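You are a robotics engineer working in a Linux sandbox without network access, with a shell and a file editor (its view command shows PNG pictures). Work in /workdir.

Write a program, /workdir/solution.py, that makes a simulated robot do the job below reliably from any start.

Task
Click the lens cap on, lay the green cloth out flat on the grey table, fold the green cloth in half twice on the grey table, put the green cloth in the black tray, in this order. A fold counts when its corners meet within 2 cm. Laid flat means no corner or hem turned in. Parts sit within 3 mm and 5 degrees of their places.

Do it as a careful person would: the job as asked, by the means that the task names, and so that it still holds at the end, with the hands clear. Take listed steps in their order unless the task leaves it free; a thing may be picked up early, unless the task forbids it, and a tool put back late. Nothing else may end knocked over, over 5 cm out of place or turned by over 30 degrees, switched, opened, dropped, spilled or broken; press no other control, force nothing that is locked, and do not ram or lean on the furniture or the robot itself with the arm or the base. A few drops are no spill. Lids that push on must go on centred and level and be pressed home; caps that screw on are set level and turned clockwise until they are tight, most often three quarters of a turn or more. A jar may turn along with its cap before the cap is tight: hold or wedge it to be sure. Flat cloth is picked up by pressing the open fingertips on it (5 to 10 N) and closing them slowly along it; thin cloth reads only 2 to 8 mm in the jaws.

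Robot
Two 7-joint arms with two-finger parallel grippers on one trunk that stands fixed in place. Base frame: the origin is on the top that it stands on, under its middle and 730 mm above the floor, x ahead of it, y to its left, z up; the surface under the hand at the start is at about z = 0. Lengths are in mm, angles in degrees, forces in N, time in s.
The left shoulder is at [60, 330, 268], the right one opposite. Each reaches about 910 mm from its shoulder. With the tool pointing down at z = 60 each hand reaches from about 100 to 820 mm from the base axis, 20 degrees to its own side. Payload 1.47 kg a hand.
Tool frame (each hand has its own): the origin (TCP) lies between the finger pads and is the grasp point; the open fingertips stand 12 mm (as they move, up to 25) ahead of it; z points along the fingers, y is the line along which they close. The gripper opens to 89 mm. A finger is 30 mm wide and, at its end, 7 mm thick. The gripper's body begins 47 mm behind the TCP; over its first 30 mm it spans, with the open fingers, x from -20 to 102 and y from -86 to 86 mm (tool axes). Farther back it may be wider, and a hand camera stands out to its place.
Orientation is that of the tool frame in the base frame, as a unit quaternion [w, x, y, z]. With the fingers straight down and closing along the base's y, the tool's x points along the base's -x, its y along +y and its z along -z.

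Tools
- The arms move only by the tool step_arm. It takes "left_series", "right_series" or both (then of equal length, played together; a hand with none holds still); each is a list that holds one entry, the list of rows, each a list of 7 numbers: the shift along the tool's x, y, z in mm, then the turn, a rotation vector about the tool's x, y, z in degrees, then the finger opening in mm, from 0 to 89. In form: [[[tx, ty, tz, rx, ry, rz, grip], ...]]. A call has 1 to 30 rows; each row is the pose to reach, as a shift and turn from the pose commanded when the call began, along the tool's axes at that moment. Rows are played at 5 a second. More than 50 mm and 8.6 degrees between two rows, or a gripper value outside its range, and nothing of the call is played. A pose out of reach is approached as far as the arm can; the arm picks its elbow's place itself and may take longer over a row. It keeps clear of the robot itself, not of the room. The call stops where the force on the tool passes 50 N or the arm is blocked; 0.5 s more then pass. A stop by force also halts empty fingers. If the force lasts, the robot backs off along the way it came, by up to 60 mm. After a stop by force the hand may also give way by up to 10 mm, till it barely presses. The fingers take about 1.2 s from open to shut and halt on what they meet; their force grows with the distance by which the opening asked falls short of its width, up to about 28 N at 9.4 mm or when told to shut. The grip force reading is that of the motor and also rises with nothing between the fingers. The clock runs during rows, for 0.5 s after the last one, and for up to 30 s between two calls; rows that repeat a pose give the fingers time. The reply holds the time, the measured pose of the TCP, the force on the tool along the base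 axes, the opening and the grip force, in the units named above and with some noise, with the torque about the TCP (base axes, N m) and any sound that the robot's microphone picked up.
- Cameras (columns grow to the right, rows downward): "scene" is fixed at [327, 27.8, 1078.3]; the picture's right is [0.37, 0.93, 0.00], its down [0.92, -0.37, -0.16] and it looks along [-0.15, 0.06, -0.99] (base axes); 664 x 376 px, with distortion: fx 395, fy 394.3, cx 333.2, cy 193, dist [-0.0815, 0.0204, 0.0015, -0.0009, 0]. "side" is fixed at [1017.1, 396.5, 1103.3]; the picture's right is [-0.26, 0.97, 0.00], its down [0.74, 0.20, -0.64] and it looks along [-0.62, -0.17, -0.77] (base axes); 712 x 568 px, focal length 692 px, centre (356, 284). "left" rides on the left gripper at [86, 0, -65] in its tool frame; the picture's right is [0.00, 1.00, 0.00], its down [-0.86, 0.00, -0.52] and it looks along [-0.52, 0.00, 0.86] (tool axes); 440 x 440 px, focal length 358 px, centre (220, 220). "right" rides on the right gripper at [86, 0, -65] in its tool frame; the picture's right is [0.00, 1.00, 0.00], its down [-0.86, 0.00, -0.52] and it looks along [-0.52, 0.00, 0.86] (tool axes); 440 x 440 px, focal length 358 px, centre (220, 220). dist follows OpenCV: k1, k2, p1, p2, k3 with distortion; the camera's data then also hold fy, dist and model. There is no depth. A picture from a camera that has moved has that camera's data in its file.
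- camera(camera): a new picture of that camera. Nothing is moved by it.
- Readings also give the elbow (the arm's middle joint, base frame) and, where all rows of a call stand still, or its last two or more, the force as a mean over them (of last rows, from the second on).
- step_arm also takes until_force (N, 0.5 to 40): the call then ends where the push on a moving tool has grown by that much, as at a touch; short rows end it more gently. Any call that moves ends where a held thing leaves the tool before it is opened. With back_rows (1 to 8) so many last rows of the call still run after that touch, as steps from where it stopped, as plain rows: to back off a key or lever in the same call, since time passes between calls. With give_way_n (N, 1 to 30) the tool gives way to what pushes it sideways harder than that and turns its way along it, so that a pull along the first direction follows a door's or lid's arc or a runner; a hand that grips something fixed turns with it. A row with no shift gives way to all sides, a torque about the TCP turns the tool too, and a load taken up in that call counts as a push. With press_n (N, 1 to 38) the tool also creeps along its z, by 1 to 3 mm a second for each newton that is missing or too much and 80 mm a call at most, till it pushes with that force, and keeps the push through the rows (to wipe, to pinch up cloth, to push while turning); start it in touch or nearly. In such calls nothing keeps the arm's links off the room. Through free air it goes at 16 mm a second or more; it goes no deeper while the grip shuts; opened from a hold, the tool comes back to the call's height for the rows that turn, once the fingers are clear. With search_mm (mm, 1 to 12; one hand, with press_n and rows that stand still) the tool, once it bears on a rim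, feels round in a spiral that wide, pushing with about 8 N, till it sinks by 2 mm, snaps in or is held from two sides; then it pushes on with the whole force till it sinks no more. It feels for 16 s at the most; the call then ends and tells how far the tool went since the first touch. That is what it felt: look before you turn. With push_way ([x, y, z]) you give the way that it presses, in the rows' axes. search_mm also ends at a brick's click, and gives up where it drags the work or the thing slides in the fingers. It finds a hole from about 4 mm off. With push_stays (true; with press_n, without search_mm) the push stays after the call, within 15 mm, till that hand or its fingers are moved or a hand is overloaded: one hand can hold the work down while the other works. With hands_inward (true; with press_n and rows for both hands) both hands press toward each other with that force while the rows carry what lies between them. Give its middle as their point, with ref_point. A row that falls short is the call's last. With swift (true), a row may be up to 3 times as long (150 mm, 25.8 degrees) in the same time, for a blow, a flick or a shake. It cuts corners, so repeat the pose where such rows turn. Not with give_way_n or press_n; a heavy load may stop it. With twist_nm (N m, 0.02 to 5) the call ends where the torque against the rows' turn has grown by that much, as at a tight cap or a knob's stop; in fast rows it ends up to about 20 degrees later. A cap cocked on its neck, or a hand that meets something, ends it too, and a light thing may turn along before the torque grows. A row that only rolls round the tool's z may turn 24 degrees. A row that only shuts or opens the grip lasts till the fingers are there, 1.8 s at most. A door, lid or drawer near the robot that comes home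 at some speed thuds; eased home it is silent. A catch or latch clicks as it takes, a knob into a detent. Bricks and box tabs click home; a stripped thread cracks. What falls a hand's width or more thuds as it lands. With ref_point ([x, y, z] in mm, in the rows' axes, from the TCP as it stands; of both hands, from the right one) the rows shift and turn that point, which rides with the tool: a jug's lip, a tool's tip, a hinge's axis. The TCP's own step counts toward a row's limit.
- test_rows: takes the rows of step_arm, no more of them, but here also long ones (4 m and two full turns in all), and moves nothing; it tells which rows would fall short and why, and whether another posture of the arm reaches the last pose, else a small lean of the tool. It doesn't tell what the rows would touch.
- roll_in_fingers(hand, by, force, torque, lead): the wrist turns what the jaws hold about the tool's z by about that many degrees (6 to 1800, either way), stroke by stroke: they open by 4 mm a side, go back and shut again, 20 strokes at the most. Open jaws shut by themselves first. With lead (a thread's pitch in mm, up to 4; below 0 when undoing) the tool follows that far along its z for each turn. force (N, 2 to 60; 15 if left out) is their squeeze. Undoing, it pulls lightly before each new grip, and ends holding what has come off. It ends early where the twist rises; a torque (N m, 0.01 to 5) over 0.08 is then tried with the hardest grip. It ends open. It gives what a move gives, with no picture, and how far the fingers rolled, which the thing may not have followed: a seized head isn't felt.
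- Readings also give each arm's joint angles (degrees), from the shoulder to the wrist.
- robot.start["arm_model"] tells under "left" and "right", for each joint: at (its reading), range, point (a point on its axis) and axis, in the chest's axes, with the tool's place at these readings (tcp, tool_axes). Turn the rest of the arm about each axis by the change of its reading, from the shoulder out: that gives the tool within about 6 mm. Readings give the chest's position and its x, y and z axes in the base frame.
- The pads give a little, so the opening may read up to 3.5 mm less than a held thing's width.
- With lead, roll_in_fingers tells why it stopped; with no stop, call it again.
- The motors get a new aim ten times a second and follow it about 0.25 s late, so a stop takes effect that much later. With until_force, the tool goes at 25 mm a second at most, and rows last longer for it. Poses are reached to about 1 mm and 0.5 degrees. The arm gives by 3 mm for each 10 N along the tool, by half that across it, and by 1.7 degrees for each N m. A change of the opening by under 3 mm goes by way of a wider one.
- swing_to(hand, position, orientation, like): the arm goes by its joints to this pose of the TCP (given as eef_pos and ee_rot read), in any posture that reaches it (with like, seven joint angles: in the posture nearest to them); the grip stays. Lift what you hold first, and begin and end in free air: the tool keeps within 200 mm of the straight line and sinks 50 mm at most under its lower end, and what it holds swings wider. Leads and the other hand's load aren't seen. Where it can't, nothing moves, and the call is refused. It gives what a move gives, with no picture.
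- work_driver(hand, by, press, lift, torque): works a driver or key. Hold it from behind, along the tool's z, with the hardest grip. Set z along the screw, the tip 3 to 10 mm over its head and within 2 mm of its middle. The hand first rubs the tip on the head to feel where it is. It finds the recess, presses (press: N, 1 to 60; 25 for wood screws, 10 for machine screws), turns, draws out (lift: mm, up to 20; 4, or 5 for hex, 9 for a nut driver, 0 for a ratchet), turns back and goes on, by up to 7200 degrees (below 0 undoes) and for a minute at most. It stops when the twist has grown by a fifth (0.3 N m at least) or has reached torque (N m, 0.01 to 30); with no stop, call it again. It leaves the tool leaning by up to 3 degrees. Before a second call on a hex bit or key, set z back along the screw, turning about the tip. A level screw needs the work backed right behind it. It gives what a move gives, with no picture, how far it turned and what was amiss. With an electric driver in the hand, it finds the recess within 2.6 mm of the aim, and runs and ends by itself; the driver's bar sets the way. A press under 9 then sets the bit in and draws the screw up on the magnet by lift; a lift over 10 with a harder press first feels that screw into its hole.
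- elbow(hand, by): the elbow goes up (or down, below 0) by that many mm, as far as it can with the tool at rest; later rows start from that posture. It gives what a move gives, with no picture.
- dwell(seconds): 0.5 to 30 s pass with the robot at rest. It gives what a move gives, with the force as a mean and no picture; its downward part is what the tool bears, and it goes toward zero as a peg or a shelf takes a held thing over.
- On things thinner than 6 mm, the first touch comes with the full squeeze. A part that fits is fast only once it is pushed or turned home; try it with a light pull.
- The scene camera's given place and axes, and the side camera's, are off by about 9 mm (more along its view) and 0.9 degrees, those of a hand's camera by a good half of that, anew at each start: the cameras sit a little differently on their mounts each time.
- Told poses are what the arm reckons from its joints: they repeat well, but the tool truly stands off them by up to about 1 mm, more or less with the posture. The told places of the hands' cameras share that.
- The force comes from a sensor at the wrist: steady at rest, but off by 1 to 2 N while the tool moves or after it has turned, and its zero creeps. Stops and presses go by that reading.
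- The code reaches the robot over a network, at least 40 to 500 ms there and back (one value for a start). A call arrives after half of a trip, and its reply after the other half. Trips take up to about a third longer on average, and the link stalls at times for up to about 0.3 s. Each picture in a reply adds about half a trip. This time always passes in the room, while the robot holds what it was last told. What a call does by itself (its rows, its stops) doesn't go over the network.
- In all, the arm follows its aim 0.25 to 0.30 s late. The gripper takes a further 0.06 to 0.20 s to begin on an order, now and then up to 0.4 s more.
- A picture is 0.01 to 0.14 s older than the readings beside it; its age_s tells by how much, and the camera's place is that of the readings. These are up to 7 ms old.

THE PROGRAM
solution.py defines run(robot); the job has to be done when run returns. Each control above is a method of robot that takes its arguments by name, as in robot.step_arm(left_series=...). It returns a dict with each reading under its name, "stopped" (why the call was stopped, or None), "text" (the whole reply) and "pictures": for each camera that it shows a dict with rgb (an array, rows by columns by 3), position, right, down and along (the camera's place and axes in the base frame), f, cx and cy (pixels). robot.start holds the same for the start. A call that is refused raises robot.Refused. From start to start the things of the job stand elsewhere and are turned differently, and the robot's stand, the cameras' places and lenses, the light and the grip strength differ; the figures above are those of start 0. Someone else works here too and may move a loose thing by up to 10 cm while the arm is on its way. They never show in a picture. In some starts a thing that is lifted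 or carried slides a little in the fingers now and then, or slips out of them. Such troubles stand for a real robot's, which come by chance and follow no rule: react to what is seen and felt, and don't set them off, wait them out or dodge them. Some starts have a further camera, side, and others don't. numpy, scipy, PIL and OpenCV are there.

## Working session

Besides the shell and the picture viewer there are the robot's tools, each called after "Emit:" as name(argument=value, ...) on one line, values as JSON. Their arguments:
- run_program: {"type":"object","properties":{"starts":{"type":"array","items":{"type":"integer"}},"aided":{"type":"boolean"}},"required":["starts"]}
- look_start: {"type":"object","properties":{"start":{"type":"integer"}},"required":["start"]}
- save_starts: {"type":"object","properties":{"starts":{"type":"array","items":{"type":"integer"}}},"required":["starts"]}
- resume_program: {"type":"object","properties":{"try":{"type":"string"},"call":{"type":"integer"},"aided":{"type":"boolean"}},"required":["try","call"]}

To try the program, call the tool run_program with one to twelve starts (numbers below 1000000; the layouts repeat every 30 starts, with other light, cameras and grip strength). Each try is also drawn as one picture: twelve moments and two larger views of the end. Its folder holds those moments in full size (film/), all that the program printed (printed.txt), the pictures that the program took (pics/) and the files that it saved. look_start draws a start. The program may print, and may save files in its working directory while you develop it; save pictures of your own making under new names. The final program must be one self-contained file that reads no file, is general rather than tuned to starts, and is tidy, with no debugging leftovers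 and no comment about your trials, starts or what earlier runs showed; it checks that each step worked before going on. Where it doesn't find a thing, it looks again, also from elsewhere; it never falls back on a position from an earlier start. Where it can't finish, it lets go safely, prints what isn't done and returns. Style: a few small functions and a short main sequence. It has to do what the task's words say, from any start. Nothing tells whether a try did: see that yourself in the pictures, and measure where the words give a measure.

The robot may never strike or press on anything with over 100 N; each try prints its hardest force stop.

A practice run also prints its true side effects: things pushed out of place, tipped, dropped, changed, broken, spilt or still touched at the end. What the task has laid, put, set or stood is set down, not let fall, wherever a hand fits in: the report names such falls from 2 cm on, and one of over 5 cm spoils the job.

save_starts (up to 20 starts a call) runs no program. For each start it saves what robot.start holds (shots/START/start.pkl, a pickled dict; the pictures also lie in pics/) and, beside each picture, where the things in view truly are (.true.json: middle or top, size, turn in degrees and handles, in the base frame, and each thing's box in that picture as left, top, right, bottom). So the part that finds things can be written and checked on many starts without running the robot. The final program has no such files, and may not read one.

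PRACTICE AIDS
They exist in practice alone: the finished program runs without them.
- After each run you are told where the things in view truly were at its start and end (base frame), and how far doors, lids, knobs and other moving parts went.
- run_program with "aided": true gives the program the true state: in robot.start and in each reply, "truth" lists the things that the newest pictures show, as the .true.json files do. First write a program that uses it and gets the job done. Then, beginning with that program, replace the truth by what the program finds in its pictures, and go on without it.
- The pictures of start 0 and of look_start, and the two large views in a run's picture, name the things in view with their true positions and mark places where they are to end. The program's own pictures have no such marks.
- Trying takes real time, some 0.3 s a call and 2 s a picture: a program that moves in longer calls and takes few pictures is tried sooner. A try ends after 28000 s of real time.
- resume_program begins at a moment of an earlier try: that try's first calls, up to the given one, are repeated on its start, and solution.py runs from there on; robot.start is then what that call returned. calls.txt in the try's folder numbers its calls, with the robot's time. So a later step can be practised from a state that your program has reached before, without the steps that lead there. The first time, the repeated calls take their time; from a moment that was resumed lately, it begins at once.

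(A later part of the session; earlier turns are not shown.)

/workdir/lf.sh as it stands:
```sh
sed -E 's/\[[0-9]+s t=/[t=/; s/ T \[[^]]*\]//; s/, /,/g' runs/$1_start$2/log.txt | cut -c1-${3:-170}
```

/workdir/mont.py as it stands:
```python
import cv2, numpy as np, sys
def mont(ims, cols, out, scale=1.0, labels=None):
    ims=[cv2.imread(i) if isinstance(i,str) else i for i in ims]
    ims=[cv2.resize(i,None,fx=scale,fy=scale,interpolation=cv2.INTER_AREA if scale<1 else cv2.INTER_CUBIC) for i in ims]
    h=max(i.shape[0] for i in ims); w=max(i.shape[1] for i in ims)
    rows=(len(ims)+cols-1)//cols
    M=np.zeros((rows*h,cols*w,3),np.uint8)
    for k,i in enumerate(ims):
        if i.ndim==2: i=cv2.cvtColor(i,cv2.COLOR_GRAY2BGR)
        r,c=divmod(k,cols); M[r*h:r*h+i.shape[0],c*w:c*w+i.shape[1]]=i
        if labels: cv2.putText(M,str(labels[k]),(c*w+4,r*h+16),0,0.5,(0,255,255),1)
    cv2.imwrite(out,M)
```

```bash
cd /workdir; cat src/b_see.py src/c_room.py
```

```text
# ---------------------------------------------------------------- pictures

class View:
    """A picture with its geometry, put right by the error of the camera's mount."""

    def __init__(self, picture, frame, error):
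        self.picture = picture
        self.rgb = np.asarray(picture["rgb"], np.float32)
        told = frame.apply([picture[key] for key in ("right", "down", "along")])
        self.place = frame.apply(picture["position"]) + error[:3] @ told
        self.axes = Rotation.from_rotvec(error[3:], degrees=True).as_matrix() @ told

    def project(self, points):
        local = (points - self.place) @ self.axes.T
        centre = np.array([self.picture["cx"], self.picture["cy"]]) - 0.5
        return centre + self.picture["f"] * local[..., :2] / np.maximum(local[..., 2:], 1.0)

    def colours(self, points):
        """The colours seen at a 2-d array of points; NaN outside the picture."""
        pixels = self.project(points).astype(np.float32)
        return cv2.remap(self.rgb, pixels[..., 0], pixels[..., 1], cv2.INTER_LINEAR, borderValue=(np.nan,) * 3)

    def shades(self, points):
        """Log brightness at a 2-d array of points; NaN where the cloth hides them."""
        rgb = self.colours(points)
        return np.where(is_green(rgb), np.nan, np.log(rgb.mean(-1) + 15))


def is_green(rgb):
    red, green, blue = np.moveaxis(rgb, -1, 0)
    return (green > 1.3 * red + 3) & (green > 1.2 * blue + 3)


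def largest_outline(mask):
    outlines, _ = cv2.findContours(mask.astype(np.uint8), cv2.RETR_EXTERNAL, cv2.CHAIN_APPROX_NONE)
    return max(outlines, key=cv2.contourArea)[:, 0] if outlines else None


def find_cap(view, near, within, free=np.eye(3)[:2], arc=180):
    """The middle of the red cap's lower rim, sought along the ways `free`; None if it is not that near.

    The silhouette is used as far as `arc` to both sides of its top, which is the near side of the rim.
    """
    red, green, blue = np.moveaxis(cv2.GaussianBlur(view.rgb, (0, 0), 0.7), -1, 0)
    excess = red - np.maximum(green, blue)
    labels, _ = ndimage.label((excess > 0.36 * red + 4) & (green < 1.3 * blue + 12)
                              & (excess > 0.3 * ndimage.maximum_filter(excess, 31)))
    within_edge = excess > np.maximum(0.42 * ndimage.maximum_filter(excess, 11), 7)
    shell = np.concatenate([circle(radius, np.arange(0, 360, 4)) + (0, 0, z) for radius, z in CAP_PROFILE])
    ways = unit(np.linspace(-arc, arc, 25) - 90)
    area = cv2.contourArea(cv2.convexHull(view.project(near + shell).astype(np.float32)))
    for label in 1 + np.flatnonzero(np.bincount(labels.ravel())[1:] > 0.3 * area):
        mask = ndimage.binary_dilation(labels == label, iterations=3) & within_edge
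        extent = (largest_outline(mask) @ ways).max(0) + 0.3
        fit = optimize.least_squares(lambda shift: (view.project(near + shift @ free + shell) @ ways).max(0) - extent,
                                     np.zeros(len(free)), loss="soft_l1", f_scale=0.7)
        whole = mask[1:-1, 1:-1].sum() == mask.sum()
        find_cap.last = np.median(abs(fit.fun)).round(2), round(area ** 0.5)  # DEV
        if whole and np.median(abs(fit.fun)) < 0.9 + 0.006 * area ** 0.5 and length(fit.x) < within:
            return near + fit.x @ free
    return None


def find_lens(view, room):
    """The foot of the lens, by its dark front rim with the lighter table all round; None if it is not in view."""
    feet = grid(view.place[:2] - 400, view.place[:2] + 400, 0, 2)
    table, top = view.shades(feet), view.shades(feet + (0, 0, LENS_HEIGHT))

    def around(shade, radius):
        steps = np.round(circle(radius / 2, np.arange(0, 360, 15))).astype(int)
        return np.array([np.roll(shade, (y, x), (0, 1)) for x, y, _ in steps])

    beside = np.fmax(around(table, LENS_RADIUS + 7), around(top, LENS_RADIUS + 7))
    score = np.sort(np.nan_to_num(beside - around(top, LENS_RADIUS - 3.5)), 0)[1:4].mean(0)
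    score[(room.margin(feet) < 10) | (room.off_tray(feet[..., :2]) < 10) | (length(feet) < 110)] = 0
    foot = feet.reshape(-1, 3)[score.argmax()]
    LOG('lens', foot.round(), score.max().round(2), score[length(feet - foot) > 50].max().round(2))
    return foot if score.max() > 0.28 else None


def find_ring(view, near, within):
    """The middle of the bright ring round the lens, from close by; None if it is not that near."""
    arc = circle(RING_RADIUS, bearing(view.place[:2] - near[:2]) + np.linspace(-62, 62, 49))

    def contrast(middles):
        below, on, above = (view.shades(middles[:, None] + arc + (0, 0, z)) for z in (-3.5, 0, 3.5))
        return np.nan_to_num(on - np.maximum(below, above)).mean(1)

    def off_ring(middle, rays):
        return length(view.place + rays * (middle[2] - view.place[2]) / rays[:, 2:] - middle) - RING_RADIUS

    middles = grid(near[:2] - within, near[:2] + within, RING_HEIGHT).reshape(-1, 3)
    middle = middles[np.argmax(contrast(middles))]
    across = np.outer(np.linspace(-4, 4, 41), (0, 0, 1))
    for _ in range(6):
        shade = np.nan_to_num(view.colours(middle + arc[:, None] + across).mean(-1))
        weight = np.maximum(shade - (shade.max(1) + shade.min(1))[:, None] / 2, 1e-6)
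        crest = middle + arc + weight @ across / weight.sum(1)[:, None]
        middle = optimize.least_squares(off_ring, middle, args=(crest - view.place,), loss="cauchy", f_scale=0.3).x
    return middle if contrast(middle[None])[0] > 0.4 and abs(middle[2] - RING_HEIGHT) < 16 else None


def find_tray(view, near):
    """(x, y, yaw) of the dark rectangle of the tray's rim, which lies lengthwise on the table."""
    ends = np.array([(1, 1), (-1, 1), (-1, -1), (1, -1)])
    rim = np.concatenate([np.linspace(a, b, 20)[2:-2] for a, b in zip(ends, np.roll(ends, -1, 0))])

    def best_fit(middle, within, yaws, band):
        middles = grid(middle - within, middle + within, TRAY_HEIGHT, within / 20).reshape(-1, 1, 3)
        out, dark = (np.array([view.shades(middles + (rim * TRAY / 2 + step * np.trunc(rim)) @ axes(yaw) @ np.eye(2, 3))
                               for yaw in yaws]) for step in (band, -band))
        scores = np.clip(np.nan_to_num(out - dark), -0.3, 1.2).mean(-1)
        row, column = np.unravel_index(scores.argmax(), scores.shape)
        return at(middles[column, 0], yaws[row]), scores.max()

    tray, _ = best_fit(near[:2], 200, np.arange(-42, 43, 6), 12)
    tray, score = best_fit(tray[:2], 40, tray[2] + np.arange(-8, 9), 3)
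    LOG('tray', tray.round(1), round(score, 2))
    require(score > 0.2, "the tray is not in sight")
    return tray


def find_table(views, middle):
    """(yaw, y of the edge, x of the end) of the table's corner, which is greyer than the floor."""
    points = grid(middle - 340, middle + 340, 0, 3)
    points[..., :2] += np.random.default_rng(0).uniform(0, 3, points[..., :2].shape)
    rgb = np.array([view.colours(points) for view in views])
    tint = np.log(rgb + 5) @ (-0.5, 1, -0.5)
    usable = (rgb.mean(-1) > 0.45 * np.nanmedian(rgb)) & (abs(tint) < 0.2) & (length(points[..., :2] - middle) < 339)
    places = np.broadcast_to(points[..., :2], usable.shape + (2,))[usable] - middle
    tint = np.clip(tint[usable] - np.percentile(tint[usable], 30), 0, 0.06)
    angles, steps = np.arange(0, 360, 0.25), []
    for angle in angles:
        bins = (places @ unit(angle) + 340).astype(int)
        profile = np.bincount(bins, tint, 680) / (np.bincount(bins, None, 680) + 18)
        steps.append(ndimage.gaussian_filter1d(profile, 3, order=1))
    best, offsets = np.max(steps, 1), np.argmax(steps, 1) - 339.5 + middle @ unit(angles)
    end = np.argmax(np.minimum(best, np.roll(best, 360)) + 0.5 * (best + np.roll(best, 360)))
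    return angles[end], 4 - offsets[end - 360], offsets[end] - 5


class Cloth:
    """The cloth's outline on the table, as one overview shows it."""

    def __init__(self, view, height=2.0):
        self.origin, self.height = np.round(view.place[:2]) - 380, height
        image = view.colours(grid(self.origin, self.origin + 760, height))
        self.image = image  # DEV
        mask = ndimage.binary_opening(is_green(cv2.GaussianBlur(image, (0, 0), 0.8)))
        pixels = largest_outline(ndimage.binary_closing(mask, iterations=2))
        require(pixels is not None and cv2.contourArea(pixels) > 4000, "the cloth is not in sight")
        if cv2.contourArea(pixels, oriented=True) < 0:
            pixels = pixels[::-1].copy()
        self.mask = cv2.fillPoly(np.zeros(mask.shape, np.float32), [pixels], 1.0)
        self.outline = pixels + self.origin         # runs anticlockwise
        self.middle = np.argwhere(self.mask).mean(0)[::-1] + self.origin
        self.spread = self.mask.sum() / CLOTH ** 2
        roughness = self.roughness(np.nan_to_num(np.log(image[..., 1] + 5)))
        bends = {int(np.argmin(length(pixels - bend))) for bend in cv2.approxPolyDP(pixels, 4, True)[:, 0]}
        # For each bend of the outline: how much it looks like one of the cloth's own corners, 0 to 1.
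        self.bends = {k: self.squareness(k) / (1 + (roughness[pixels[k, 1], pixels[k, 0]] / 0.022) ** 2)
                      for k in bends}

    def roughness(self, shade):
        """How much the shading varies round each point, as it does over creases."""
        core = ndimage.binary_erosion(self.mask, iterations=4).astype(np.float32)

        def blur(values, sigma):
            return cv2.GaussianBlur(values * core, (0, 0), sigma) / (cv2.GaussianBlur(core, (0, 0), sigma) + 1e-6)

        return blur(np.hypot(*np.gradient(blur(shade, 2))), 22)

    def squareness(self, index):
        """1 where the outline makes a crisp right angle, falling to 0 for other shapes."""
        arms, misfit = np.roll(self.outline, -index, 0) - self.outline[index], 0.0
        for reach, usual, tolerance in ((14, 100, 24), (45, 94, 16), (70, 93, 35)):
            far = arms[length(arms) >= min(reach, length(arms).max())]
            misfit += (((bearing(far[-1]) - bearing(far[0])) % 360 - usual) / tolerance) ** 2
        return np.exp(-misfit)

    def cover(self, points):
        return ndimage.map_coordinates(self.mask, np.moveaxis(points - self.origin, -1, 0)[::-1], order=1)

    def stretch(self, first, last):
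        """The outline from one index on to another."""
        return np.roll(self.outline, -first, 0)[:(last - first) % len(self.outline) + 1]

    def quadrangle(self):
        """Corners of the four straight sides that fit the outline best, anticlockwise."""
        corners = cv2.boxPoints(cv2.minAreaRect(self.outline.astype(np.float32))).astype(float)
        for _ in range(3):
            sides = np.roll(corners, -1, 0) - corners
            offsets = self.outline[:, None] - corners
            share = (offsets * sides).sum(-1) / length(sides) ** 2
            nearest = np.argmin(length(offsets - np.clip(share, 0, 1)[..., None] * sides), 1)
            lines = []
            for k in range(4):
                points = self.outline[(nearest == k) & (abs(share[:, k] - 0.5) < 0.46)]
                if len(points) < 10:
                    return corners
                dx, dy, x, y = cv2.fitLine(points.astype(np.float32), cv2.DIST_HUBER, 0, 0.01, 0.01).ravel()
                lines.append([dy, -dx, dx * y - dy * x])
            meets = np.cross(np.roll(lines, 1, 0), lines)
            if abs(meets[:, 2]).min() < 0.5:
                return corners
            corners = meets[:, :2] / meets[:, 2:]
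        return corners

    def is_rectangle(self, short, long, slack):
        """Whether the outline is a rectangle with sides in those ranges, to within `slack`."""
        corners = self.quadrangle()
        sides = np.sort(length(np.roll(corners, -1, 0) - corners))
        cut_off = length(self.outline[:, None] - corners).min(0).max()
        stray = max(abs(cv2.pointPolygonTest(corners.astype(np.float32), point.tolist(), True))
                    for point in self.outline)
        LOG('rect', sides.round().astype(int).tolist(), round(cut_off), round(stray))
        return (short[0] < sides[0] and sides[1] < short[1] and long[0] < sides[2] and sides[3] < long[1]
                and max(cut_off, stray) < slack)

    def side(self, way):
        """The ends, anticlockwise, of the side that faces along `way`."""
        corners = self.quadrangle()
        sides = corners - np.roll(corners, 1, 0)
        k = np.argmax(sides @ unit(way + 90) / length(sides))
        return corners[[k - 1, k]]

    def frame(self, way):
        """The middle of the side opposite the one that faces along `way`, and axes that point at that one."""
        origin = self.side(way + 180).mean(0)
        return origin, axes(bearing(self.side(way).mean(0) - origin))


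# ---------------------------------------------------------------- the table and what stands on it

class Room:
    """What is known of the table and the things on it."""

    def __init__(self, edge, end, tray):
        self.edge, self.end = edge, end     # y of the long edge, x of the end
        self.tray = self.tray_home = tray
        self.lens, self.capped = None, False

    def margin(self, points):
        """How far points lie inside the table's edge and end."""
        return np.minimum(points[..., 1] - self.edge, self.end - points[..., 0])

    def off_tray(self, points):
        return outside(points - self.tray[:2], TRAY, self.tray[2])

    def off_lens(self, middles, size, yaw=0.0):
        """How far rectangles with those middles keep off the lens."""
        return outside(self.lens[:2] - middles, size, yaw) - LENS_RADIUS

    def free_patch(self, width=CLOTH, depth=CLOTH, hands=(0, 40)):
        """The middle of a patch of that size clear of the tray and the edges and, larger by `hands`, of the lens."""
        middles = grid((self.end - 400, self.edge), (self.end - 160, self.edge + 300), 0, 3)[..., :2].reshape(-1, 2)
        clear = np.min([self.margin(middles + (width / 2, -depth / 2)),
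                        (self.off_lens(middles, np.add((width, depth), hands)) - 10) / 2,
                        middles[:, 0] - width / 2 - (self.tray[0] + TRAY[0] / 2) - 15], 0)
        handy = length(middles - (self.end - 200, self.edge + depth / 2))
        return middles[np.argmax(np.minimum(clear, 10) - 0.02 * handy)]

    def folding_place(self, first, last, width):
        """The first x in that range where hands that take up `width` keep off the lens as they end a fold."""
        middles = np.linspace((first, self.edge + CLOTH - FLAP), (max(first, last), self.edge + CLOTH - FLAP))
        return middles[np.argmax(np.minimum(self.off_lens(middles, (width, 140)), 6)), 0]


def lookouts(rig):
    """Overviews from one place after another in front of the left arm."""
    for turn, radius in ((10, 280), (-40, 280), (35, 300), (-20, 430), (-75, 300), (-10, 240)):
        heading = rig.ahead + turn
        rig.swing(LEFT, viewpoint(at(rig.shoulder[LEFT] + radius * unit(heading), 0), OVERHEAD, heading, -8))
        yield rig.look()


def first_found(views, find, what):
    for view in views:
        try:
            found = find(view)
        except Setback:
            continue
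        if found is not None:
            return found
    raise Setback(f"{what} is nowhere to be seen")


def mount_error(frame, *marks):
    """The error of the camera's mount that makes views agree. Each mark is a list of (view, place seen)."""
    def misfit(guess):
        rays = [View(view.picture, frame, guess[:6]).project(at(place, seen[2])) - view.project(seen)
                for place, sightings in zip(guess[6:].reshape(-1, 2), marks) for view, seen in sightings]
        return np.r_[guess[:6] / MOUNT_PLAY, np.ravel(rays) / 0.3]

    fit = optimize.least_squares(misfit, np.r_[np.zeros(6), np.ravel([sightings[0][1][:2] for sightings in marks])])
    LOG('mount', fit.x.round(2), (0.3 * fit.fun[6:]).round(1))
    require(abs(fit.fun).max() < 6, "the views don't agree")
    return fit.x[:6]


def explore(rig):
    """Look round: find the cloth, the table's corner beside it, the tray and the lens; calibrate the camera."""
    rig.use_frame(0.0)
    rig.camera_error = np.zeros(6)
    rig.swing(RIGHT, rig.rest)
    further = lookouts(rig)
    around = [next(further), next(further)]
    middle = first_found(chain(around[::-1], further), Cloth, "the cloth").middle
    above = []
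    for turn in (-80, -15, 55):
        rig.go(LEFT, viewpoint(at(middle, 0), OVERHEAD, rig.facing(middle) + turn))
        above.append(rig.look())
    caps = ((view, find_cap(view, at(view.place, 0), 700)) for view in around + above)
    marks = [(view, at(Cloth(view).middle, 2)) for view in above], [pair for pair in caps if pair[1] is not None]
    rig.camera_error = mount_error(rig.frame, *filter(None, marks))
    yaw, edge, end = find_table([rig.view(view.picture) for view in above], middle)
    LOG('table', yaw, round(edge), round(end))
    rig.use_frame(yaw)
    view = rig.view(above[1].picture)
    room = Room(edge, end, find_tray(view, view.place))
    require(min(room.margin(np.array([room.tray[:2], *rig.shoulder.values()]))) > 0, "the table's edges are unclear")
    views = chain((rig.view(view.picture) for view in around), lookouts(rig))
    room.lens = first_found(views, lambda view: find_lens(view, room), "the lens")
    return room


def overview(rig, room, wide=False):
    """Look down on the end of the table, if `wide` as far as the parked tray, with the right hand out of the way."""
    back, height = (325, OVERHEAD + 60) if wide else (225, OVERHEAD - 60)
    rig.rise(150)
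    rig.swing(RIGHT, rig.rest)
    rig.swing(LEFT, viewpoint(np.array([room.end - back, room.edge + 150, 0]), height, -90))
    if rig.grip[LEFT] < 70:
        rig.go(LEFT, Pose(grip=OPEN))
    view = rig.look()
    if room.capped and (cap := find_cap(view, at(room.lens, SEAT), 150)) is not None:
        room.lens = cap
    return view


def slide_tray(rig, room, route):
    """Take the tray by its near wall and slide it through the places (x, y, yaw) of the route."""
    def on_wall(tray, height=36.0):
        return Pose(at(tray[:2] + (-30, -TRAY[1] / 2 + 1) @ axes(tray[2]), height), aim(tray[2]))

    require(rig.go(RIGHT, on_wall(room.tray, 130)._replace(grip=30), on_wall(room.tray, 62))
            and rig.go(RIGHT, on_wall(room.tray), until_force=8), "the fingers don't get down to the tray's wall")
    rig.go(RIGHT, Pose(grip=SHUT))
    require(rig.holds(RIGHT), "the fingers missed the tray's wall")
    rig.go(RIGHT, *map(on_wall, route), step=25)
    rig.go(RIGHT, Pose(grip=24))
    room.tray = find_tray(overview(rig, room, wide=True), route[-1])
    require(length(room.tray[:2] - route[-1][:2]) < 20 and abs(room.tray[2] - route[-1][2]) < 8,
            "the tray didn't come along")


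def tray_lane(room):
    """The y along which the tray passes the lens."""
    return np.clip(room.lens[1] - TRAY[1] / 2 - LENS_RADIUS - 20, room.edge + 40, room.edge + 90)


def park_tray(rig, room):
    """Slide the tray out of the way, unless it is there; gives an overview."""
    view = overview(rig, room, wide=True)
    x, y, yaw = room.tray = find_tray(view, room.tray)
    stop, lane = room.end - 535, tray_lane(room)
    if -12 < x - stop < 20 and abs(y - lane) < 30 and abs(yaw) < 9:
        return view
    slide_tray(rig, room, np.array([(x, lane, yaw / 2), (max(x - 60, stop), lane, 0), (stop, lane, 0)]))
    return rig.look()


def return_tray(rig, room):
    room.tray = find_tray(overview(rig, room, wide=True), room.tray)
    (x, _, yaw), lane = room.tray_home, tray_lane(room)
    slide_tray(rig, room, np.array([(x - 60, lane, 0), (x, lane, yaw / 2), room.tray_home]))
```

```bash
cd /workdir; cat src/d_cap.py; bash lf.sh 035 4 200 | head -90
```

```text
# ---------------------------------------------------------------- the lens cap

def go_round(rig, pose):
    """Take the left hand to a pose in an arc round its shoulder."""
    shoulder = rig.shoulder[LEFT]
    ends = [(length(place[:2] - shoulder), rig.facing(place), place[2], t)
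            for t, place in enumerate((rig.place(LEFT), pose.place))]
    turn = Slerp([0, 1], Rotation.concatenate([rig.turn(LEFT), pose.turn]))
    require(rig.go(LEFT, *(Pose(at(shoulder + radius * unit(angle), height), turn(t), pose.grip)
                           for radius, angle, height, t in np.linspace(*ends, 7)[1:])), "the left hand is held up")


def close_look(rig, target):
    go_round(rig, viewpoint(target, 200, rig.facing(target), -52))
    return rig.look()


def on_cap(foot, heading, lean):
    """The pose that has a cap, standing at `foot`, between the fingertips."""
    turn = aim(heading, lean)
    return Pose(foot + at(-8 * unit(heading), 9) - turn.apply([0, 0, 21.5]), turn)


def raised(pose, by):
    return pose._replace(place=pose.place + (0, 0, by))


def locate_lens(rig, room):
    def find(view):
        foot = find_lens(view, room)
        return None if foot is None else find_ring(close_look(rig, at(foot, RING_HEIGHT)), foot, 25)

    return first_found(lookouts(rig), find, "the lens")


def locate_cap(rig):
    def find(view):
        foot = find_cap(view, at(view.place, 0), 700)
        return None if foot is None else find_cap(close_look(rig, at(foot, 16)), foot, 30, np.eye(3))

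    return first_found(lookouts(rig), find, "the cap")


def approach_cap(rig, room, cap, lean):
    """Go over the cap for the grasp that leaves the hand the most room; gives that grasp."""
    def room_for_hand(heading):
        fingers_and_camera = cap[:2] + [(0, -46), (0, 46), (110, 0)] @ axes(heading)
        return min(room.off_lens(cap[:2] + 45 * unit(heading), (140, 140), heading),
                   np.clip(room.off_tray(fingers_and_camera).min() - 10, -10, 20)) - abs(heading - rig.facing(cap)) / 4

    for heading in sorted(rig.facing(cap) + np.arange(-75, 76, 15), key=room_for_hand, reverse=True):
        grasp = on_cap(at(cap, 0), heading, lean)._replace(grip=74)
        if rig.can_go(LEFT, grasp):
            go_round(rig, raised(grasp, HOVER))
            if rig.can_go(LEFT, *(raised(grasp, by) for by in (56, 39, 22, 0))):
                return grasp
    raise Setback("the cap is out of reach")


def grip_cap(rig, cap, grasp):
    """Close the fingers on the cap; gives its place in the tool's frame."""
    cap = find_cap(rig.look(), cap, 12, np.eye(3))
    require(cap is not None, "the cap has been moved")
    rig.go(LEFT, raised(grasp, 22), step=25)
    require(rig.go(LEFT, grasp, until_force=4), "the fingers met something")
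    rig.go(LEFT, Pose(grip=40))
    require(abs(rig.gap(LEFT) - 54.5) < 2.5, "the cap is not in the fingers")
    return rig.turn(LEFT).inv().apply(cap - rig.place(LEFT))


def centre_cap(rig, room, held):
    """Bring the held cap just over the lens, also if it has sunk in the fingers."""
    level = False
    for tolerance in (0.7, 0.7, 0.7, 1.0, 1.0, 1.5, 2.0):
        view, cap = rig.look(), rig.place(LEFT) + rig.turn(LEFT).apply(held)
        seen = find_cap(view, cap - (0, 0, 4), 7, np.array([view.axes[0], (0, 0, 1)]), arc=55)
        if seen is not None:
            level, cap, held = True, seen, rig.turn(LEFT).inv().apply(seen - rig.place(LEFT))
        ring = find_ring(view, room.lens, 20)
        require(ring is not None, "the lens is not where it was")
        ring += (ring - view.place) * (room.lens[2] - ring[2]) / (ring[2] - view.place[2])
        offset = ring + at(-unit(rig.facing(ring)), SEAT - RING_HEIGHT + 11) - cap
        LOG('centre', offset.round(1), seen is not None, held.round(1), SPY.T.get('lens cap', {}).get('tilt'))
        if length(offset[:2]) < tolerance and abs(offset[2]) < 2.5:
            return require(level, "the cap has tilted in the fingers")
        offset[2] = max(offset[2], -6)
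        rig.go(LEFT, Pose(rig.place(LEFT) + offset * (1 - 0.3 / max(length(offset[:2]), 1))), least=2)
    raise Setback("the cap won't line up with the lens")


def press_down(rig, *forces):
    """Press straight down with one force after another, until something clicks."""
    clicks = rig.clicks
    for force in forces:
        if rig.clicks == clicks:
            rig.go(LEFT, Pose(), least=5, push_way=rig.turn(LEFT).inv().apply([0, 0, -1]).tolist(), press_n=force)


def release_cap(rig, clear):
    rig.go(LEFT, Pose(), Pose(grip=74), least=2)
    rig.rise(clear, [LEFT])


def put_cap_back(rig, grasp):
    above = raised(grasp, HOVER)._replace(grip=None)
    if rig.holds(LEFT) and rig.place(LEFT)[2] > HOVER:
        rig.rise(above.place[2], [LEFT])
        go_round(rig, above)
        rig.go(LEFT, Pose(grasp.place - (0, 0, 3)), until_force=5)
    release_cap(rig, above.place[2])


def is_capped(rig, room):
    view = close_look(rig, at(room.lens, RING_HEIGHT))
    ring = find_ring(view, room.lens, 20)
    LOG('capped', SPY.T.get('lens cap'), SPY.T.get('camera lens'))
    if ring is not None: LOG('seen', (c := find_cap(view, ring + (0, 0, SEAT - RING_HEIGHT), 20, np.eye(3))) is not None and (c - ring - (0, 0, 6)).round(1))  # DEV
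    return ring is not None and find_cap(view, ring + (0, 0, SEAT - RING_HEIGHT), 8, np.eye(3)) is not None


def holds_fast(rig, seated):
    """Grip the cap again and pull lightly. If the lens comes along, set it down; else the cap stays in the hand."""
    go_round(rig, raised(seated, 25))
    empty = rig.load(LEFT)
    rig.go(LEFT, seated, until_force=4)
    rig.go(LEFT, Pose(grip=40))
    rig.go(LEFT, Pose(seated.place + (0, 0, 8)), Pose(), least=3)
    LOG('pull', rig.load(LEFT) - empty)
    if rig.load(LEFT) - empty < 1.5:
        return False
    rig.go(LEFT, Pose(seated.place), least=4)
    release_cap(rig, seated.place[2] + 30)
    return True


def cap_lens(rig, room):
    """Set the cap on the lens, let it go and click it home with the fingertips."""
    room.lens, cap = locate_lens(rig, room), locate_cap(rig)
    nearest = length(np.array([cap[:2], room.lens[:2]]) - rig.shoulder[LEFT]).min()
    lean = np.interp(nearest, (100, 170), (-35, -25))       # the wrist needs the room
    over_lens = on_cap(at(room.lens, HOVER), rig.facing(room.lens), lean)
    clear = over_lens.place[2]
    grasp = approach_cap(rig, room, cap, lean)
    try:
        held = grip_cap(rig, cap, grasp)
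        rig.rise(clear, [LEFT])
        go_round(rig, over_lens)
        centre_cap(rig, room, held)
        clicks = rig.clicks
        press_down(rig, 6, 10)
        seated = Pose(rig.place(LEFT), rig.turn(LEFT), 74)
        release_cap(rig, clear + 8)
        rig.go(LEFT, Pose(grip=SHUT))
        press_down(rig, 6, 22, 36)
        rig.rise(clear + 25, [LEFT])
        require(rig.clicks > clicks and is_capped(rig, room) or holds_fast(rig, seated), "the cap didn't click")
    except Setback:
        put_cap_back(rig, grasp)
        raise
    room.capped = True


# mount [ 1.02 -2.26  4.37 -0.21 -0.13  0.37]
# table 44.5 -322.0 657.0
1 cam side
2 cam scene
3 cam left
# edge [[-172.4,10.1],[144.5,1.6]] 1.5
4 [t=218.6] left [552.4,-291.5,136.2] F [0.1,-0.2,-0.2] gap 31.5 0.0 q [34,23,-21,104,10,54,-39] E [325,38,519] 
4 [t=218.6] right [332.3,-284.3,134.0] F [0.0,0.0,-0.1] gap 31.5 0.2 q [16,19,31,112,-12,52,99] E [-59,-320,531] 
5 [t=220.8] left [553.1,-291.9,34.9] F [-0.1,-0.6,-0.5] gap 31.5 0.0 q [33,33,-19,107,16,42,-42] E [335,-3,486] 
5 [t=220.8] right [332.6,-284.1,37.0] F [0.1,0.2,-0.1] gap 31.5 0.1 q [20,29,25,116,-20,40,105] E [-16,-334,501] 
6 [t=222.4] left [554.5,-293.0,25.7] F [0.0,0.7,7.7] gap 31.5 0.5 q [32,34,-19,107,16,41,-43] E [338,-7,481] {'press_n': 7}
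6 [t=222.4] right [333.6,-284.0,26.0] F [-1.4,0.3,7.6] gap 32.0 1.2 q [20,30,25,115,-20,38,105] E [-9,-334,496] {'press_n': 7}
7 [t=223.5] left [565.5,-295.9,25.7] F [-1.5,0.2,8.2] gap 32.0 0.9 q [31,36,-19,104,16,42,-42] E [343,-11,476] {'press_n': 7}
7 [t=223.5] right [346.9,-292.0,26.3] F [-1.0,0.7,6.7] gap 32.0 0.8 q [20,33,25,112,-20,40,102] E [-2,-340,489] {'press_n': 7}
8 [t=225.5] left [565.8,-294.2,144.6] F [-0.1,-0.6,0.3] gap 31.5 0.0 q [33,24,-22,101,10,57,-38] E [329,33,515] 
8 [t=225.5] right [346.6,-292.7,144.7] F [0.2,-0.1,-0.1] gap 31.5 0.0 q [17,20,29,108,-11,55,96] E [-52,-321,527] 
9 [t=228.2] right [42.2,-509.0,299.7] F [0.7,-0.1,0.3] gap 31.5 0.0 q [0,-29,0,132,0,77,0] E [-260,-208,549] {'hand': 'right'}
10 [t=230.3] left [431.4,-115.3,450.4] F [-0.1,-0.3,0.4] gap 31.5 0.0 q [37,-37,-15,117,-2,81,-22] E [270,329,531] {'hand': 'left'}
11 [t=231.9] left [431.5,-115.5,450.1] F [-0.3,-0.6,-0.2] gap 88.8 0.1 q [37,-37,-15,117,-2,82,-22] E [271,329,532] 
12 cam left
CLOTH 12 t=232 fold-edge sp 0.99 | ([[303,-37,1],[606,-40,14],[611,-348,-14],[298,-344,-6]],0.97,14.0) [303,307,309,313,433,438]
# edge [[-158.5,-1.5],[158.5,0.9]] -0.4
13 [t=236.7] left [581.7,-337.6,46.3] F [-0.1,-0.7,-0.1] gap 88.8 0.2 q [28,57,-8,62,-18,81,70] E [361,-70,382] 
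13 [t=236.7] right [322.8,-334.4,46.8] F [0.3,-0.0,0.0] gap 87.5 0.0 q [11,31,20,111,22,49,-32] E [-21,-369,494] 
14 [t=238.1] left [582.2,-308.5,-1.9] F [-0.3,-0.4,-0.4] gap 88.8 0.1 q [28,56,-8,73,-19,72,72] E [362,-66,390] 
14 [t=238.1] right [321.4,-307.0,-2.2] F [0.1,-0.1,-0.2] gap 87.5 0.1 q [13,36,21,112,23,42,-32] E [1,-373,474] 
15 cam side
PEEK 15 under ([[303,-37,1],[606,-40,14],[611,-348,-14],[298,-344,-6]],0.97,14.0) max 438
16 [t=244.5] left [581.5,-345.2,28.0] F [-0.0,-0.1,1.1] gap 2.0 27.5 q [28,62,-8,57,-17,82,70] E [363,-78,360] 
16 [t=244.5] right [322.3,-343.7,30.4] F [0.2,0.1,0.1] gap 2.0 27.4 q [10,33,20,110,21,49,-33] E [-14,-376,485] 
17 cam side
PEEK 17 clamped ([[300,-40,1],[605,-41,14],[613,-340,17],[303,-340,23]],0.98,23.0) max 434
18 cam left
19 cam right
# gaps 2.0 2.0 F [ 0. -0.  1.] [0. 0. 0.]
# fold [454.9 -33.1] -0.7 0.4 307 317 [ -3.  264.6]
20 [t=251.3] left [582.8,-59.4,34.8] F [0.1,-1.1,0.6] gap 2.0 27.9 q [12,6,-22,157,-27,1,63] E [335,135,555] 
20 [t=251.3] right [321.3,-55.9,36.5] F [0.1,0.1,-0.1] gap 2.0 27.4 q [55,35,17,103,-22,49,42] E [11,-223,480] 
21 cam side
PEEK 21 down ([[298,-35,3],[605,-41,14],[615,-62,23],[302,-57,29]],0.5,29.0) max 319
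22 cam left
23 cam right
# gaps 2.0 2.0
24 [t=254.1] left [583.0,-35.4,79.7] F [-0.1,-0.6,0.3] gap 29.5 0.0 q [9,-8,-21,160,-23,11,55] E [297,194,565] 
24 [t=254.1] right [321.4,-31.7,80.7] F [0.2,0.2,-0.2] gap 30.0 0.0 q [57,32,19,99,-20,56,41] E [0,-218,489] 
25 [t=255.3] left [583.3,-35.4,149.8] F [-0.1,-0.8,0.4] gap 29.5 0.0 q [12,-22,-22,157,-22,28,53] E [258,254,558] 
25 [t=255.3] right [322.2,-31.5,151.0] F [0.5,0.5,0.1] gap 30.0 0.1 q [56,27,20,95,-17,65,39] E [-21,-223,507] 
26 [t=257.2] right [41.6,-509.3,299.5] F [0.5,0.2,0.3] gap 30.0 0.1 q [0,-29,0,132,0,77,0] E [-260,-206,549] {'hand': 'right'}
27 [t=259.5] left [430.6,-115.7,450.2] F [-0.1,-0.6,-0.2] gap 29.5 0.1 q [37,-38,-15,118,-2,81,-22] E [271,330,531] {'hand': 'left'}
28 [t=261.2] left [430.8,-115.8,450.0] F [0.2,-0.8,0.1] gap 88.5 0.0 q [37,-38,-15,117,-2,81,-22] E [271,330,531] 
29 cam left
CLOTH 29 t=261 fold1 sp 0.51 | ([[299,-36,1],[607,-38,11],[616,-45,7],[301,-35,9]],0.5,11.0) [8,12,306,308,315,317]
# rect [154,155,313,317] 3 3
# edge [[-100.9,313.9],[-107.6,158.7]] 92.5
30 [t=265.4] left [558.2,-120.6,134.9] F [-0.0,-0.3,-0.1] gap 32.0 0.0 q [34,-2,-31,136,-1,46,-44] E [309,162,562] 
30 [t=265.4] right [348.5,-110.2,135.0] F [0.4,0.1,-0.1] gap 31.2 0.1 q [29,29,39,101,-21,58,124] E [-12,-293,505] 
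31 [t=267.6] left [558.8,-120.7,36.5] F [-0.6,-0.3,0.1] gap 32.0 0.1 q [34,14,-30,139,14,30,-56] E [322,85,542] 
31 [t=267.6] right [350.9,-109.3,35.6] F [0.1,0.3,0.1] gap 31.2 0.0 q [34,38,32,104,-28,46,128] E [26,-291,471] 
32 [t=269.2] left [559.8,-121.8,26.5] F [-0.5,1.5,10.7] gap 32.5 0.4 q [33,16,-29,139,16,28,-57] E [325,76,538] {'press_n': 7}
32 [t=269.2] right [352.5,-108.3,26.7] F [-0.9,-0.6,8.3] gap 31.5 0.0 q [34,39,32,104,-28,45,129] E [31,-290,466] {'press_n': 7}
33 [t=273.9] left [394.7,-88.4,26.6] F [2.1,-0.0,7.4] gap 32.5 0.6 q [49,-5,-29,163,-6,22,70] E [299,168,564] {'press_n': 7}
33 [t=273.9] right [393.2,-297.9,26.6] F [-0.9,1.6,7.8] gap 31.5 0.9 q [6,47,44,98,-40,51,23] E [21,-398,438] {'press_n': 7}
34 [t=275.9] left [394.4,-87.3,146.8] F [-0.2,0.1,0.1] gap 32.0 0.1 q [45,-29,-24,156,-14,52,77] E [297,291,548] 
34 [t=275.9] right [392.7,-299.1,144.3] F [0.2,0.1,-0.1] gap 31.2 0.1 q [3,37,50,94,-31,64,17] E [-13,-381,482] 
35 [t=278.1] right [42.4,-509.1,299.4] F [0.5,-0.2,0.0] gap 31.2 0.0 q [0,-29,0,133,0,76,0] E [-260,-206,549] {'hand': 'right'}
36 [t=281.6] left [430.4,-115.6,449.9] F [0.1,-0.4,-0.1] gap 32.0 0.1 q [37,-38,-15,118,-2,81,-22] E [270,330,531] {'hand': 'left'}
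37 [t=283.4] left [431.3,-115.5,449.6] F [0.4,-0.4,0.1] gap 88.8 0.0 q [37,-38,-15,117,-2,81,-22] E [270,330,531] 
38 cam left
CLOTH 38 t=283 fold-edge sp 0.50 | ([[322,-345,-18],[310,-43,10],[316,-35,7],[321,-351,1]],0.5,11.0) [10,20,304,308,311,316]
# edge [[-79.6,0.2],[75.7,-0.4]] 0.2
39 [t=288.4] left [468.7,-334.7,46.3] F [-0.2,0.2,-0.2] gap 88.8 0.1 q [29,57,-7,59,6,93,69] E [359,-71,382] 
39 [t=288.4] right [337.1,-333.3,45.6] F [0.4,-0.1,0.0] gap 88.5 0.0 q [8,26,24,123,46,29,-51] E [-39,-361,509] 
40 [t=289.6] left [469.0,-307.9,-1.4] F [-0.4,0.2,-0.7] gap 88.8 0.0 q [29,56,-8,71,5,84,68] E [357,-67,391] 
40 [t=289.6] right [336.4,-305.9,-2.7] F [0.4,0.2,0.2] gap 88.5 0.0 q [10,34,26,123,50,21,-56] E [-13,-372,486] 
41 cam side
PEEK 41 under ([[322,-345,-18],[310,-43,10],[316,-35,7],[321,-351,1]],0.5,11.0) max 316
42 [t=295.4] left [469.4,-344.7,28.4] F [-0.1,0.7,-0.7] gap 2.5 27.6 q [28,62,-7,54,6,94,70] E [361,-78,361] 
42 [t=295.4] right [337.4,-342.9,28.7] F [0.1,0.2,0.4] gap 10.5 26.7 q [8,29,24,122,46,28,-53] E [-30,-371,500] 
43 cam side
PEEK 43 clamped ([[329,-347,27],[305,-54,10],[310,-47,7],[330,-342,37]],0.49,37.0) max 301
44 cam left
45 cam right
# gaps 2.5 10.5 F [-0.  1. -1.] [0. 0. 0.]
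46 [t=298.3] left [468.7,-353.8,94.0] F [0.2,-0.1,-0.4] gap 35.5 0.0 q [27,32,-6,95,14,58,58] E [342,1,488] 
46 [t=298.3] right [337.0,-353.1,93.0] F [0.2,-0.1,0.0] gap 35.5 0.1 q [38,14,-1,130,9,18,-16] E [-69,-292,539] 
# Trying again: the hem is not flat in the fingers
47 [t=299.5] left [469.1,-353.4,150.2] F [-0.2,0.1,0.1] gap 35.5 0.1 q [27,28,-6,92,13,65,60] E [337,18,502] 
47 [t=299.5] right [336.5,-352.9,150.6] F [0.2,0.2,0.3] gap 35.5 0.1 q [38,7,-2,128,6,27,-13] E [-102,-288,552] 
48 [t=302.1] right [42.5,-508.6,300.4] F [0.3,-0.0,0.0] gap 35.5 0.0 q [0,-29,0,132,0,77,0] E [-260,-206,549] {'hand': 'right'}
49 [t=304.7] left [431.3,-115.4,450.5] F [0.1,-0.7,0.3] gap 35.5 0.1 q [37,-38,-15,117,-2,81,-22] E [271,330,531] {'hand': 'left'}
```

```bash
cd /workdir; python3 mh.py 035 4 'c*.png' 0 6 0.6; cat lf.sh mh.py sm.py ed.py; ls runs/035_start4 | head -80
```

```text
sed -E 's/\[[0-9]+s t=/[t=/; s/ T \[[^]]*\]//; s/, /,/g' runs/$1_start$2/log.txt | cut -c1-${3:-170}
# mh.py RUN starts glob lo cols scale
import sys,glob,os
from mont import *
def g(im):
    f=im.astype(float); m=(f[...,1]>1.3*f[...,2]+3)&(f[...,1]>1.2*f[...,0]+3)
    return np.clip(f*160/np.median(f[m][:,1]),0,255).astype(np.uint8) if m.any() else im
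run=sys.argv[1]
st=sys.argv[2].split(',') if sys.argv[2]!='all' else sorted((d.split('start')[1] for d in glob.glob(f'runs/{run}_*')),key=int)
fs=[f for s in st for f in sorted(glob.glob(f'runs/{run}_start{s}/{sys.argv[3]}'))[int(sys.argv[4]):]]
mont([g(cv2.imread(f)) for f in fs],int(sys.argv[5]),'v/a.png',float(sys.argv[6]),[f.split('start')[1][:-4] for f in fs])
import sys,glob,re
run=sys.argv[1]
st=sys.argv[2].split(',') if len(sys.argv)>2 else sorted((d.split('start')[1] for d in glob.glob(f'runs/{run}_*')),key=int)
for s in st:
    o=[]
    for l in open(f'runs/{run}_start{s}/log.txt'):
        m=re.match(r'CLOTH (\d+) t=(\d+) (\S+).* sp (\S+) \| (.*)',l)
        if m:
            n,t,tag,sp,r=m.groups()
            if tag=='fold-edge': o.append('e')
            elif tag in('fold1','fold2','tray'):
                d=re.search(r'\) \[(.*)\]',r); d=d[1].split(', ') if d else ['?']*6
                o.append(f"{tag.upper()}@{n}[{','.join(d[:2] if tag=='fold1' else d[-1:])}]")
            elif tag in('flat','last'): o.append(f'{tag.upper()}@{n},t{t}')
            else: o.append(f'{tag}{sp[1:] if sp[0]=="0" else sp}')
        elif re.match(r'# (Trying|Gave|CRASH|CHECK)',l): o.append('<'+l[2:].strip().replace('Trying again: ','').replace('the ','')[:50]+'>')
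        elif 'REFUSED' in l or ('>>' in l and not re.search('felt|in reach|snap|fall short',l)): o.append('{'+l.strip()[:70]+'}')
    print(s,':',' '.join(o))
import re
def sub(f,a,b,n=1):
    s=open(f).read(); assert s.count(a)>=1,(f,a); assert n!=1 or s.count(a)==1,('many',a); open(f,'w').write(s.replace(a,b))
def fn(f,name,new):
    """replace a top-level def/class (or method, if name starts with spaces)"""
    s=open(f).read(); ind=len(name)-len(name.lstrip()); p=' '*ind
    m=re.search(rf'^{p}(def|class) {name.strip()}\b.*?(?=^ {{0,{ind}}}\S|\Z)',s,re.S|re.M); assert m,name
    old=m.group(0); tail=old[len(old.rstrip('\n')):]
    open(f,'w').write(s[:m.start()]+(new.strip('\n')+tail if new else '')+s[m.end():])
c018_clamped_l.png
c019_clamped_r.png
c022_down_l.png
c023_down_r.png
c044_clamped_l.png
c045_clamped_r.png
c066_clamped_l.png
c067_clamped_r.png
c088_clamped_l.png
c089_clamped_r.png
c110_clamped_l.png
c111_clamped_r.png
calls.txt
d012.jpg
d029.jpg
d038.jpg
d051.jpg
d060.jpg
d073.jpg
d082.jpg
d095.jpg
d104.jpg
d117.jpg
film
film.png
log.txt
p001_side.pkl
p002_scene.pkl
p003_left.pkl
p012_left.pkl
p015_side.pkl
p017_side.pkl
p018_left.pkl
p019_right.pkl
p021_side.pkl
p022_left.pkl
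p023_right.pkl
p029_left.pkl
p038_left.pkl
p041_side.pkl
p043_side.pkl
p044_left.pkl
p045_right.pkl
p051_left.pkl
p060_left.pkl
p063_side.pkl
p065_side.pkl
p066_left.pkl
p067_right.pkl
p073_left.pkl
p082_left.pkl
p085_side.pkl
p087_side.pkl
p088_left.pkl
p089_right.pkl
p095_left.pkl
p104_left.pkl
p107_side.pkl
p109_side.pkl
p110_left.pkl
p111_right.pkl
p117_left.pkl
pics
printed.txt
solution.py
```

View /workdir/v/a.png

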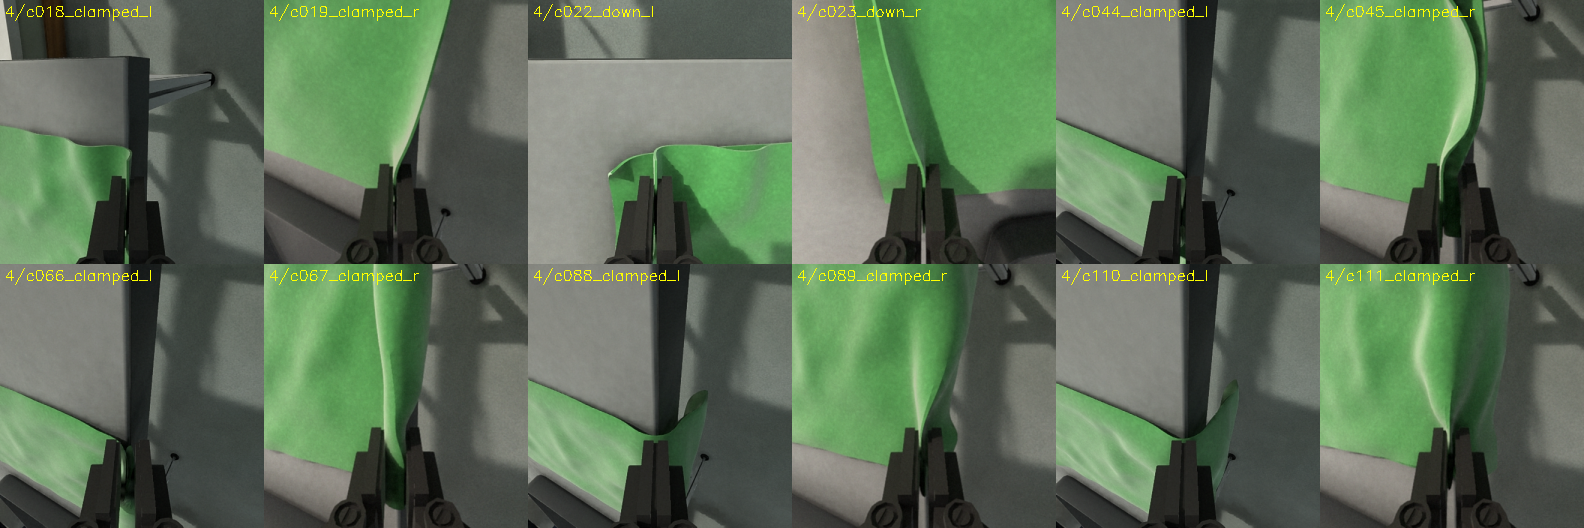

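```bash
cd /workdir; bash lf.sh 035 4 200 | grep -E '^(#|CLOTH|PEEK)' | tail -50; for r in 033 034; do grep -H -E '^# gaps.* F' runs/${r}_start*/log.txt | awk '{printf "%s %s/%s\n",$1,$3,$4}' | sed 's/runs\///; s/\/log.txt:#//' | awk '{a[$1]=a[$1]" "$2} END{for(k in a) print k,a[k]}'; done
```

```text
# mount [ 1.02 -2.26  4.37 -0.21 -0.13  0.37]
# table 44.5 -322.0 657.0
# edge [[-172.4,10.1],[144.5,1.6]] 1.5
CLOTH 12 t=232 fold-edge sp 0.99 | ([[303,-37,1],[606,-40,14],[611,-348,-14],[298,-344,-6]],0.97,14.0) [303,307,309,313,433,438]
# edge [[-158.5,-1.5],[158.5,0.9]] -0.4
PEEK 15 under ([[303,-37,1],[606,-40,14],[611,-348,-14],[298,-344,-6]],0.97,14.0) max 438
PEEK 17 clamped ([[300,-40,1],[605,-41,14],[613,-340,17],[303,-340,23]],0.98,23.0) max 434
# gaps 2.0 2.0 F [ 0. -0.  1.] [0. 0. 0.]
# fold [454.9 -33.1] -0.7 0.4 307 317 [ -3.  264.6]
PEEK 21 down ([[298,-35,3],[605,-41,14],[615,-62,23],[302,-57,29]],0.5,29.0) max 319
# gaps 2.0 2.0
CLOTH 29 t=261 fold1 sp 0.51 | ([[299,-36,1],[607,-38,11],[616,-45,7],[301,-35,9]],0.5,11.0) [8,12,306,308,315,317]
# rect [154,155,313,317] 3 3
# edge [[-100.9,313.9],[-107.6,158.7]] 92.5
CLOTH 38 t=283 fold-edge sp 0.50 | ([[322,-345,-18],[310,-43,10],[316,-35,7],[321,-351,1]],0.5,11.0) [10,20,304,308,311,316]
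# edge [[-79.6,0.2],[75.7,-0.4]] 0.2
PEEK 41 under ([[322,-345,-18],[310,-43,10],[316,-35,7],[321,-351,1]],0.5,11.0) max 316
PEEK 43 clamped ([[329,-347,27],[305,-54,10],[310,-47,7],[330,-342,37]],0.49,37.0) max 301
# gaps 2.5 10.5 F [-0.  1. -1.] [0. 0. 0.]
# Trying again: the hem is not flat in the fingers
CLOTH 51 t=306 fold-edge sp 0.48 | ([[324,-341,-28],[304,-55,10],[309,-47,7],[325,-358,-16]],0.5,10.0) [10,21,289,296,305,312]
# edge [[-78.0,9.0],[78.6,3.7]] 2.0
CLOTH 60 t=323 fold-edge sp 0.46 | ([[320,-339,-36],[294,-65,10],[298,-57,8],[321,-356,-29]],0.48,11.0) [9,18,279,286,295,302]
# edge [[-81.0,0.2],[75.7,-0.9]] 0.4
PEEK 63 under ([[319,-334,-37],[294,-65,10],[298,-57,8],[320,-339,-33]],0.47,11.0) max 286
PEEK 65 clamped ([[323,-333,-10],[301,-76,10],[306,-69,8],[325,-333,2]],0.46,27.0) max 265
# gaps 7.5 10.5 F [-1.  0. -1.] [ 0. -0.  1.]
# Trying again: the hem is not flat in the fingers
CLOTH 73 t=346 fold-edge sp 0.44 | ([[318,-335,-49],[301,-76,10],[306,-69,8],[318,-346,-42]],0.46,10.0) [9,13,266,272,275,282]
# edge [[-83.0,8.4],[74.0,19.0]] -3.9
CLOTH 82 t=363 fold-edge sp 0.41 | ([[320,-332,-60],[323,-84,10],[327,-77,8],[320,-343,-53]],0.43,10.0) [8,13,258,264,267,273]
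# edge [[-78.3,-0.3],[79.1,-0.0]] -0.1
PEEK 85 under ([[321,-321,-59],[322,-85,10],[327,-77,8],[322,-329,-55]],0.42,10.0) max 260
PEEK 87 clamped ([[317,-330,-44],[315,-97,9],[318,-92,8],[320,-337,-19]],0.42,25.0) max 246
# gaps 0.0 4.5 F [-0. -0. -1.] [0. 0. 0.]
# Trying again: the hem is not flat in the fingers
CLOTH 95 t=385 fold-edge sp 0.40 | ([[327,-332,-75],[315,-98,9],[317,-93,9],[330,-342,-71]],0.41,9.0) [5,11,249,254,257,262]
# edge [[-74.4,12.1],[82.3,18.3]] -2.3
CLOTH 104 t=401 fold-edge sp 0.37 | ([[319,-332,-87],[320,-110,9],[323,-105,9],[321,-342,-85]],0.38,9.0) [6,10,242,246,250,255]
# edge [[-78.2,-0.8],[78.6,-0.6]] -0.1
PEEK 107 under ([[320,-325,-87],[320,-110,9],[323,-105,9],[322,-339,-86]],0.38,9.0) max 253
PEEK 109 clamped ([[305,-329,-58],[313,-125,8],[313,-127,9],[305,-342,-47]],0.37,23.0) max 224
# gaps 0.0 4.0 F [-1.  0. -1.] [0. 1. 3.]
# Trying again: the hem is not flat in the fingers
CLOTH 117 t=426 fold-edge sp 0.34 | ([[321,-327,-102],[315,-127,8],[313,-128,9],[329,-339,-105]],0.36,9.0) [2,15,228,228,240,241]
# CRASH Traceback (most recent call last):
033_start4  2.0/2.0 2.5/3.2
034_start82  1.9/1.9 3.2/3.5 12.8/4.5 9.0/7.7
034_start55  2.0/2.0 2.3/2.0 2.3/2.9 4.9/0.0 6.7/4.3
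034_start56  2.8/2.4 2.0/2.0 2.8/2.8 4.8/4.4
034_start57  2.4/1.9 1.7/8.4 1.9/1.9 2.9/3.1 3.1/4.1
034_start59  2.1/2.1 2.1/2.1 2.9/2.9 6.1/6.5
034_start60  1.6/1.9 1.9/1.9 2.4/2.9 4.8/6.0
034_start72  2.3/2.1 2.3/2.1 2.3/2.9 3.9/6.0
034_start63  1.9/1.9 1.9/1.9 2.5/2.8 9.9/4.3 8.1/6.8
034_start54  2.0/2.0 2.0/2.0 2.4/2.8 3.6/0.0 2.4/4.3
```

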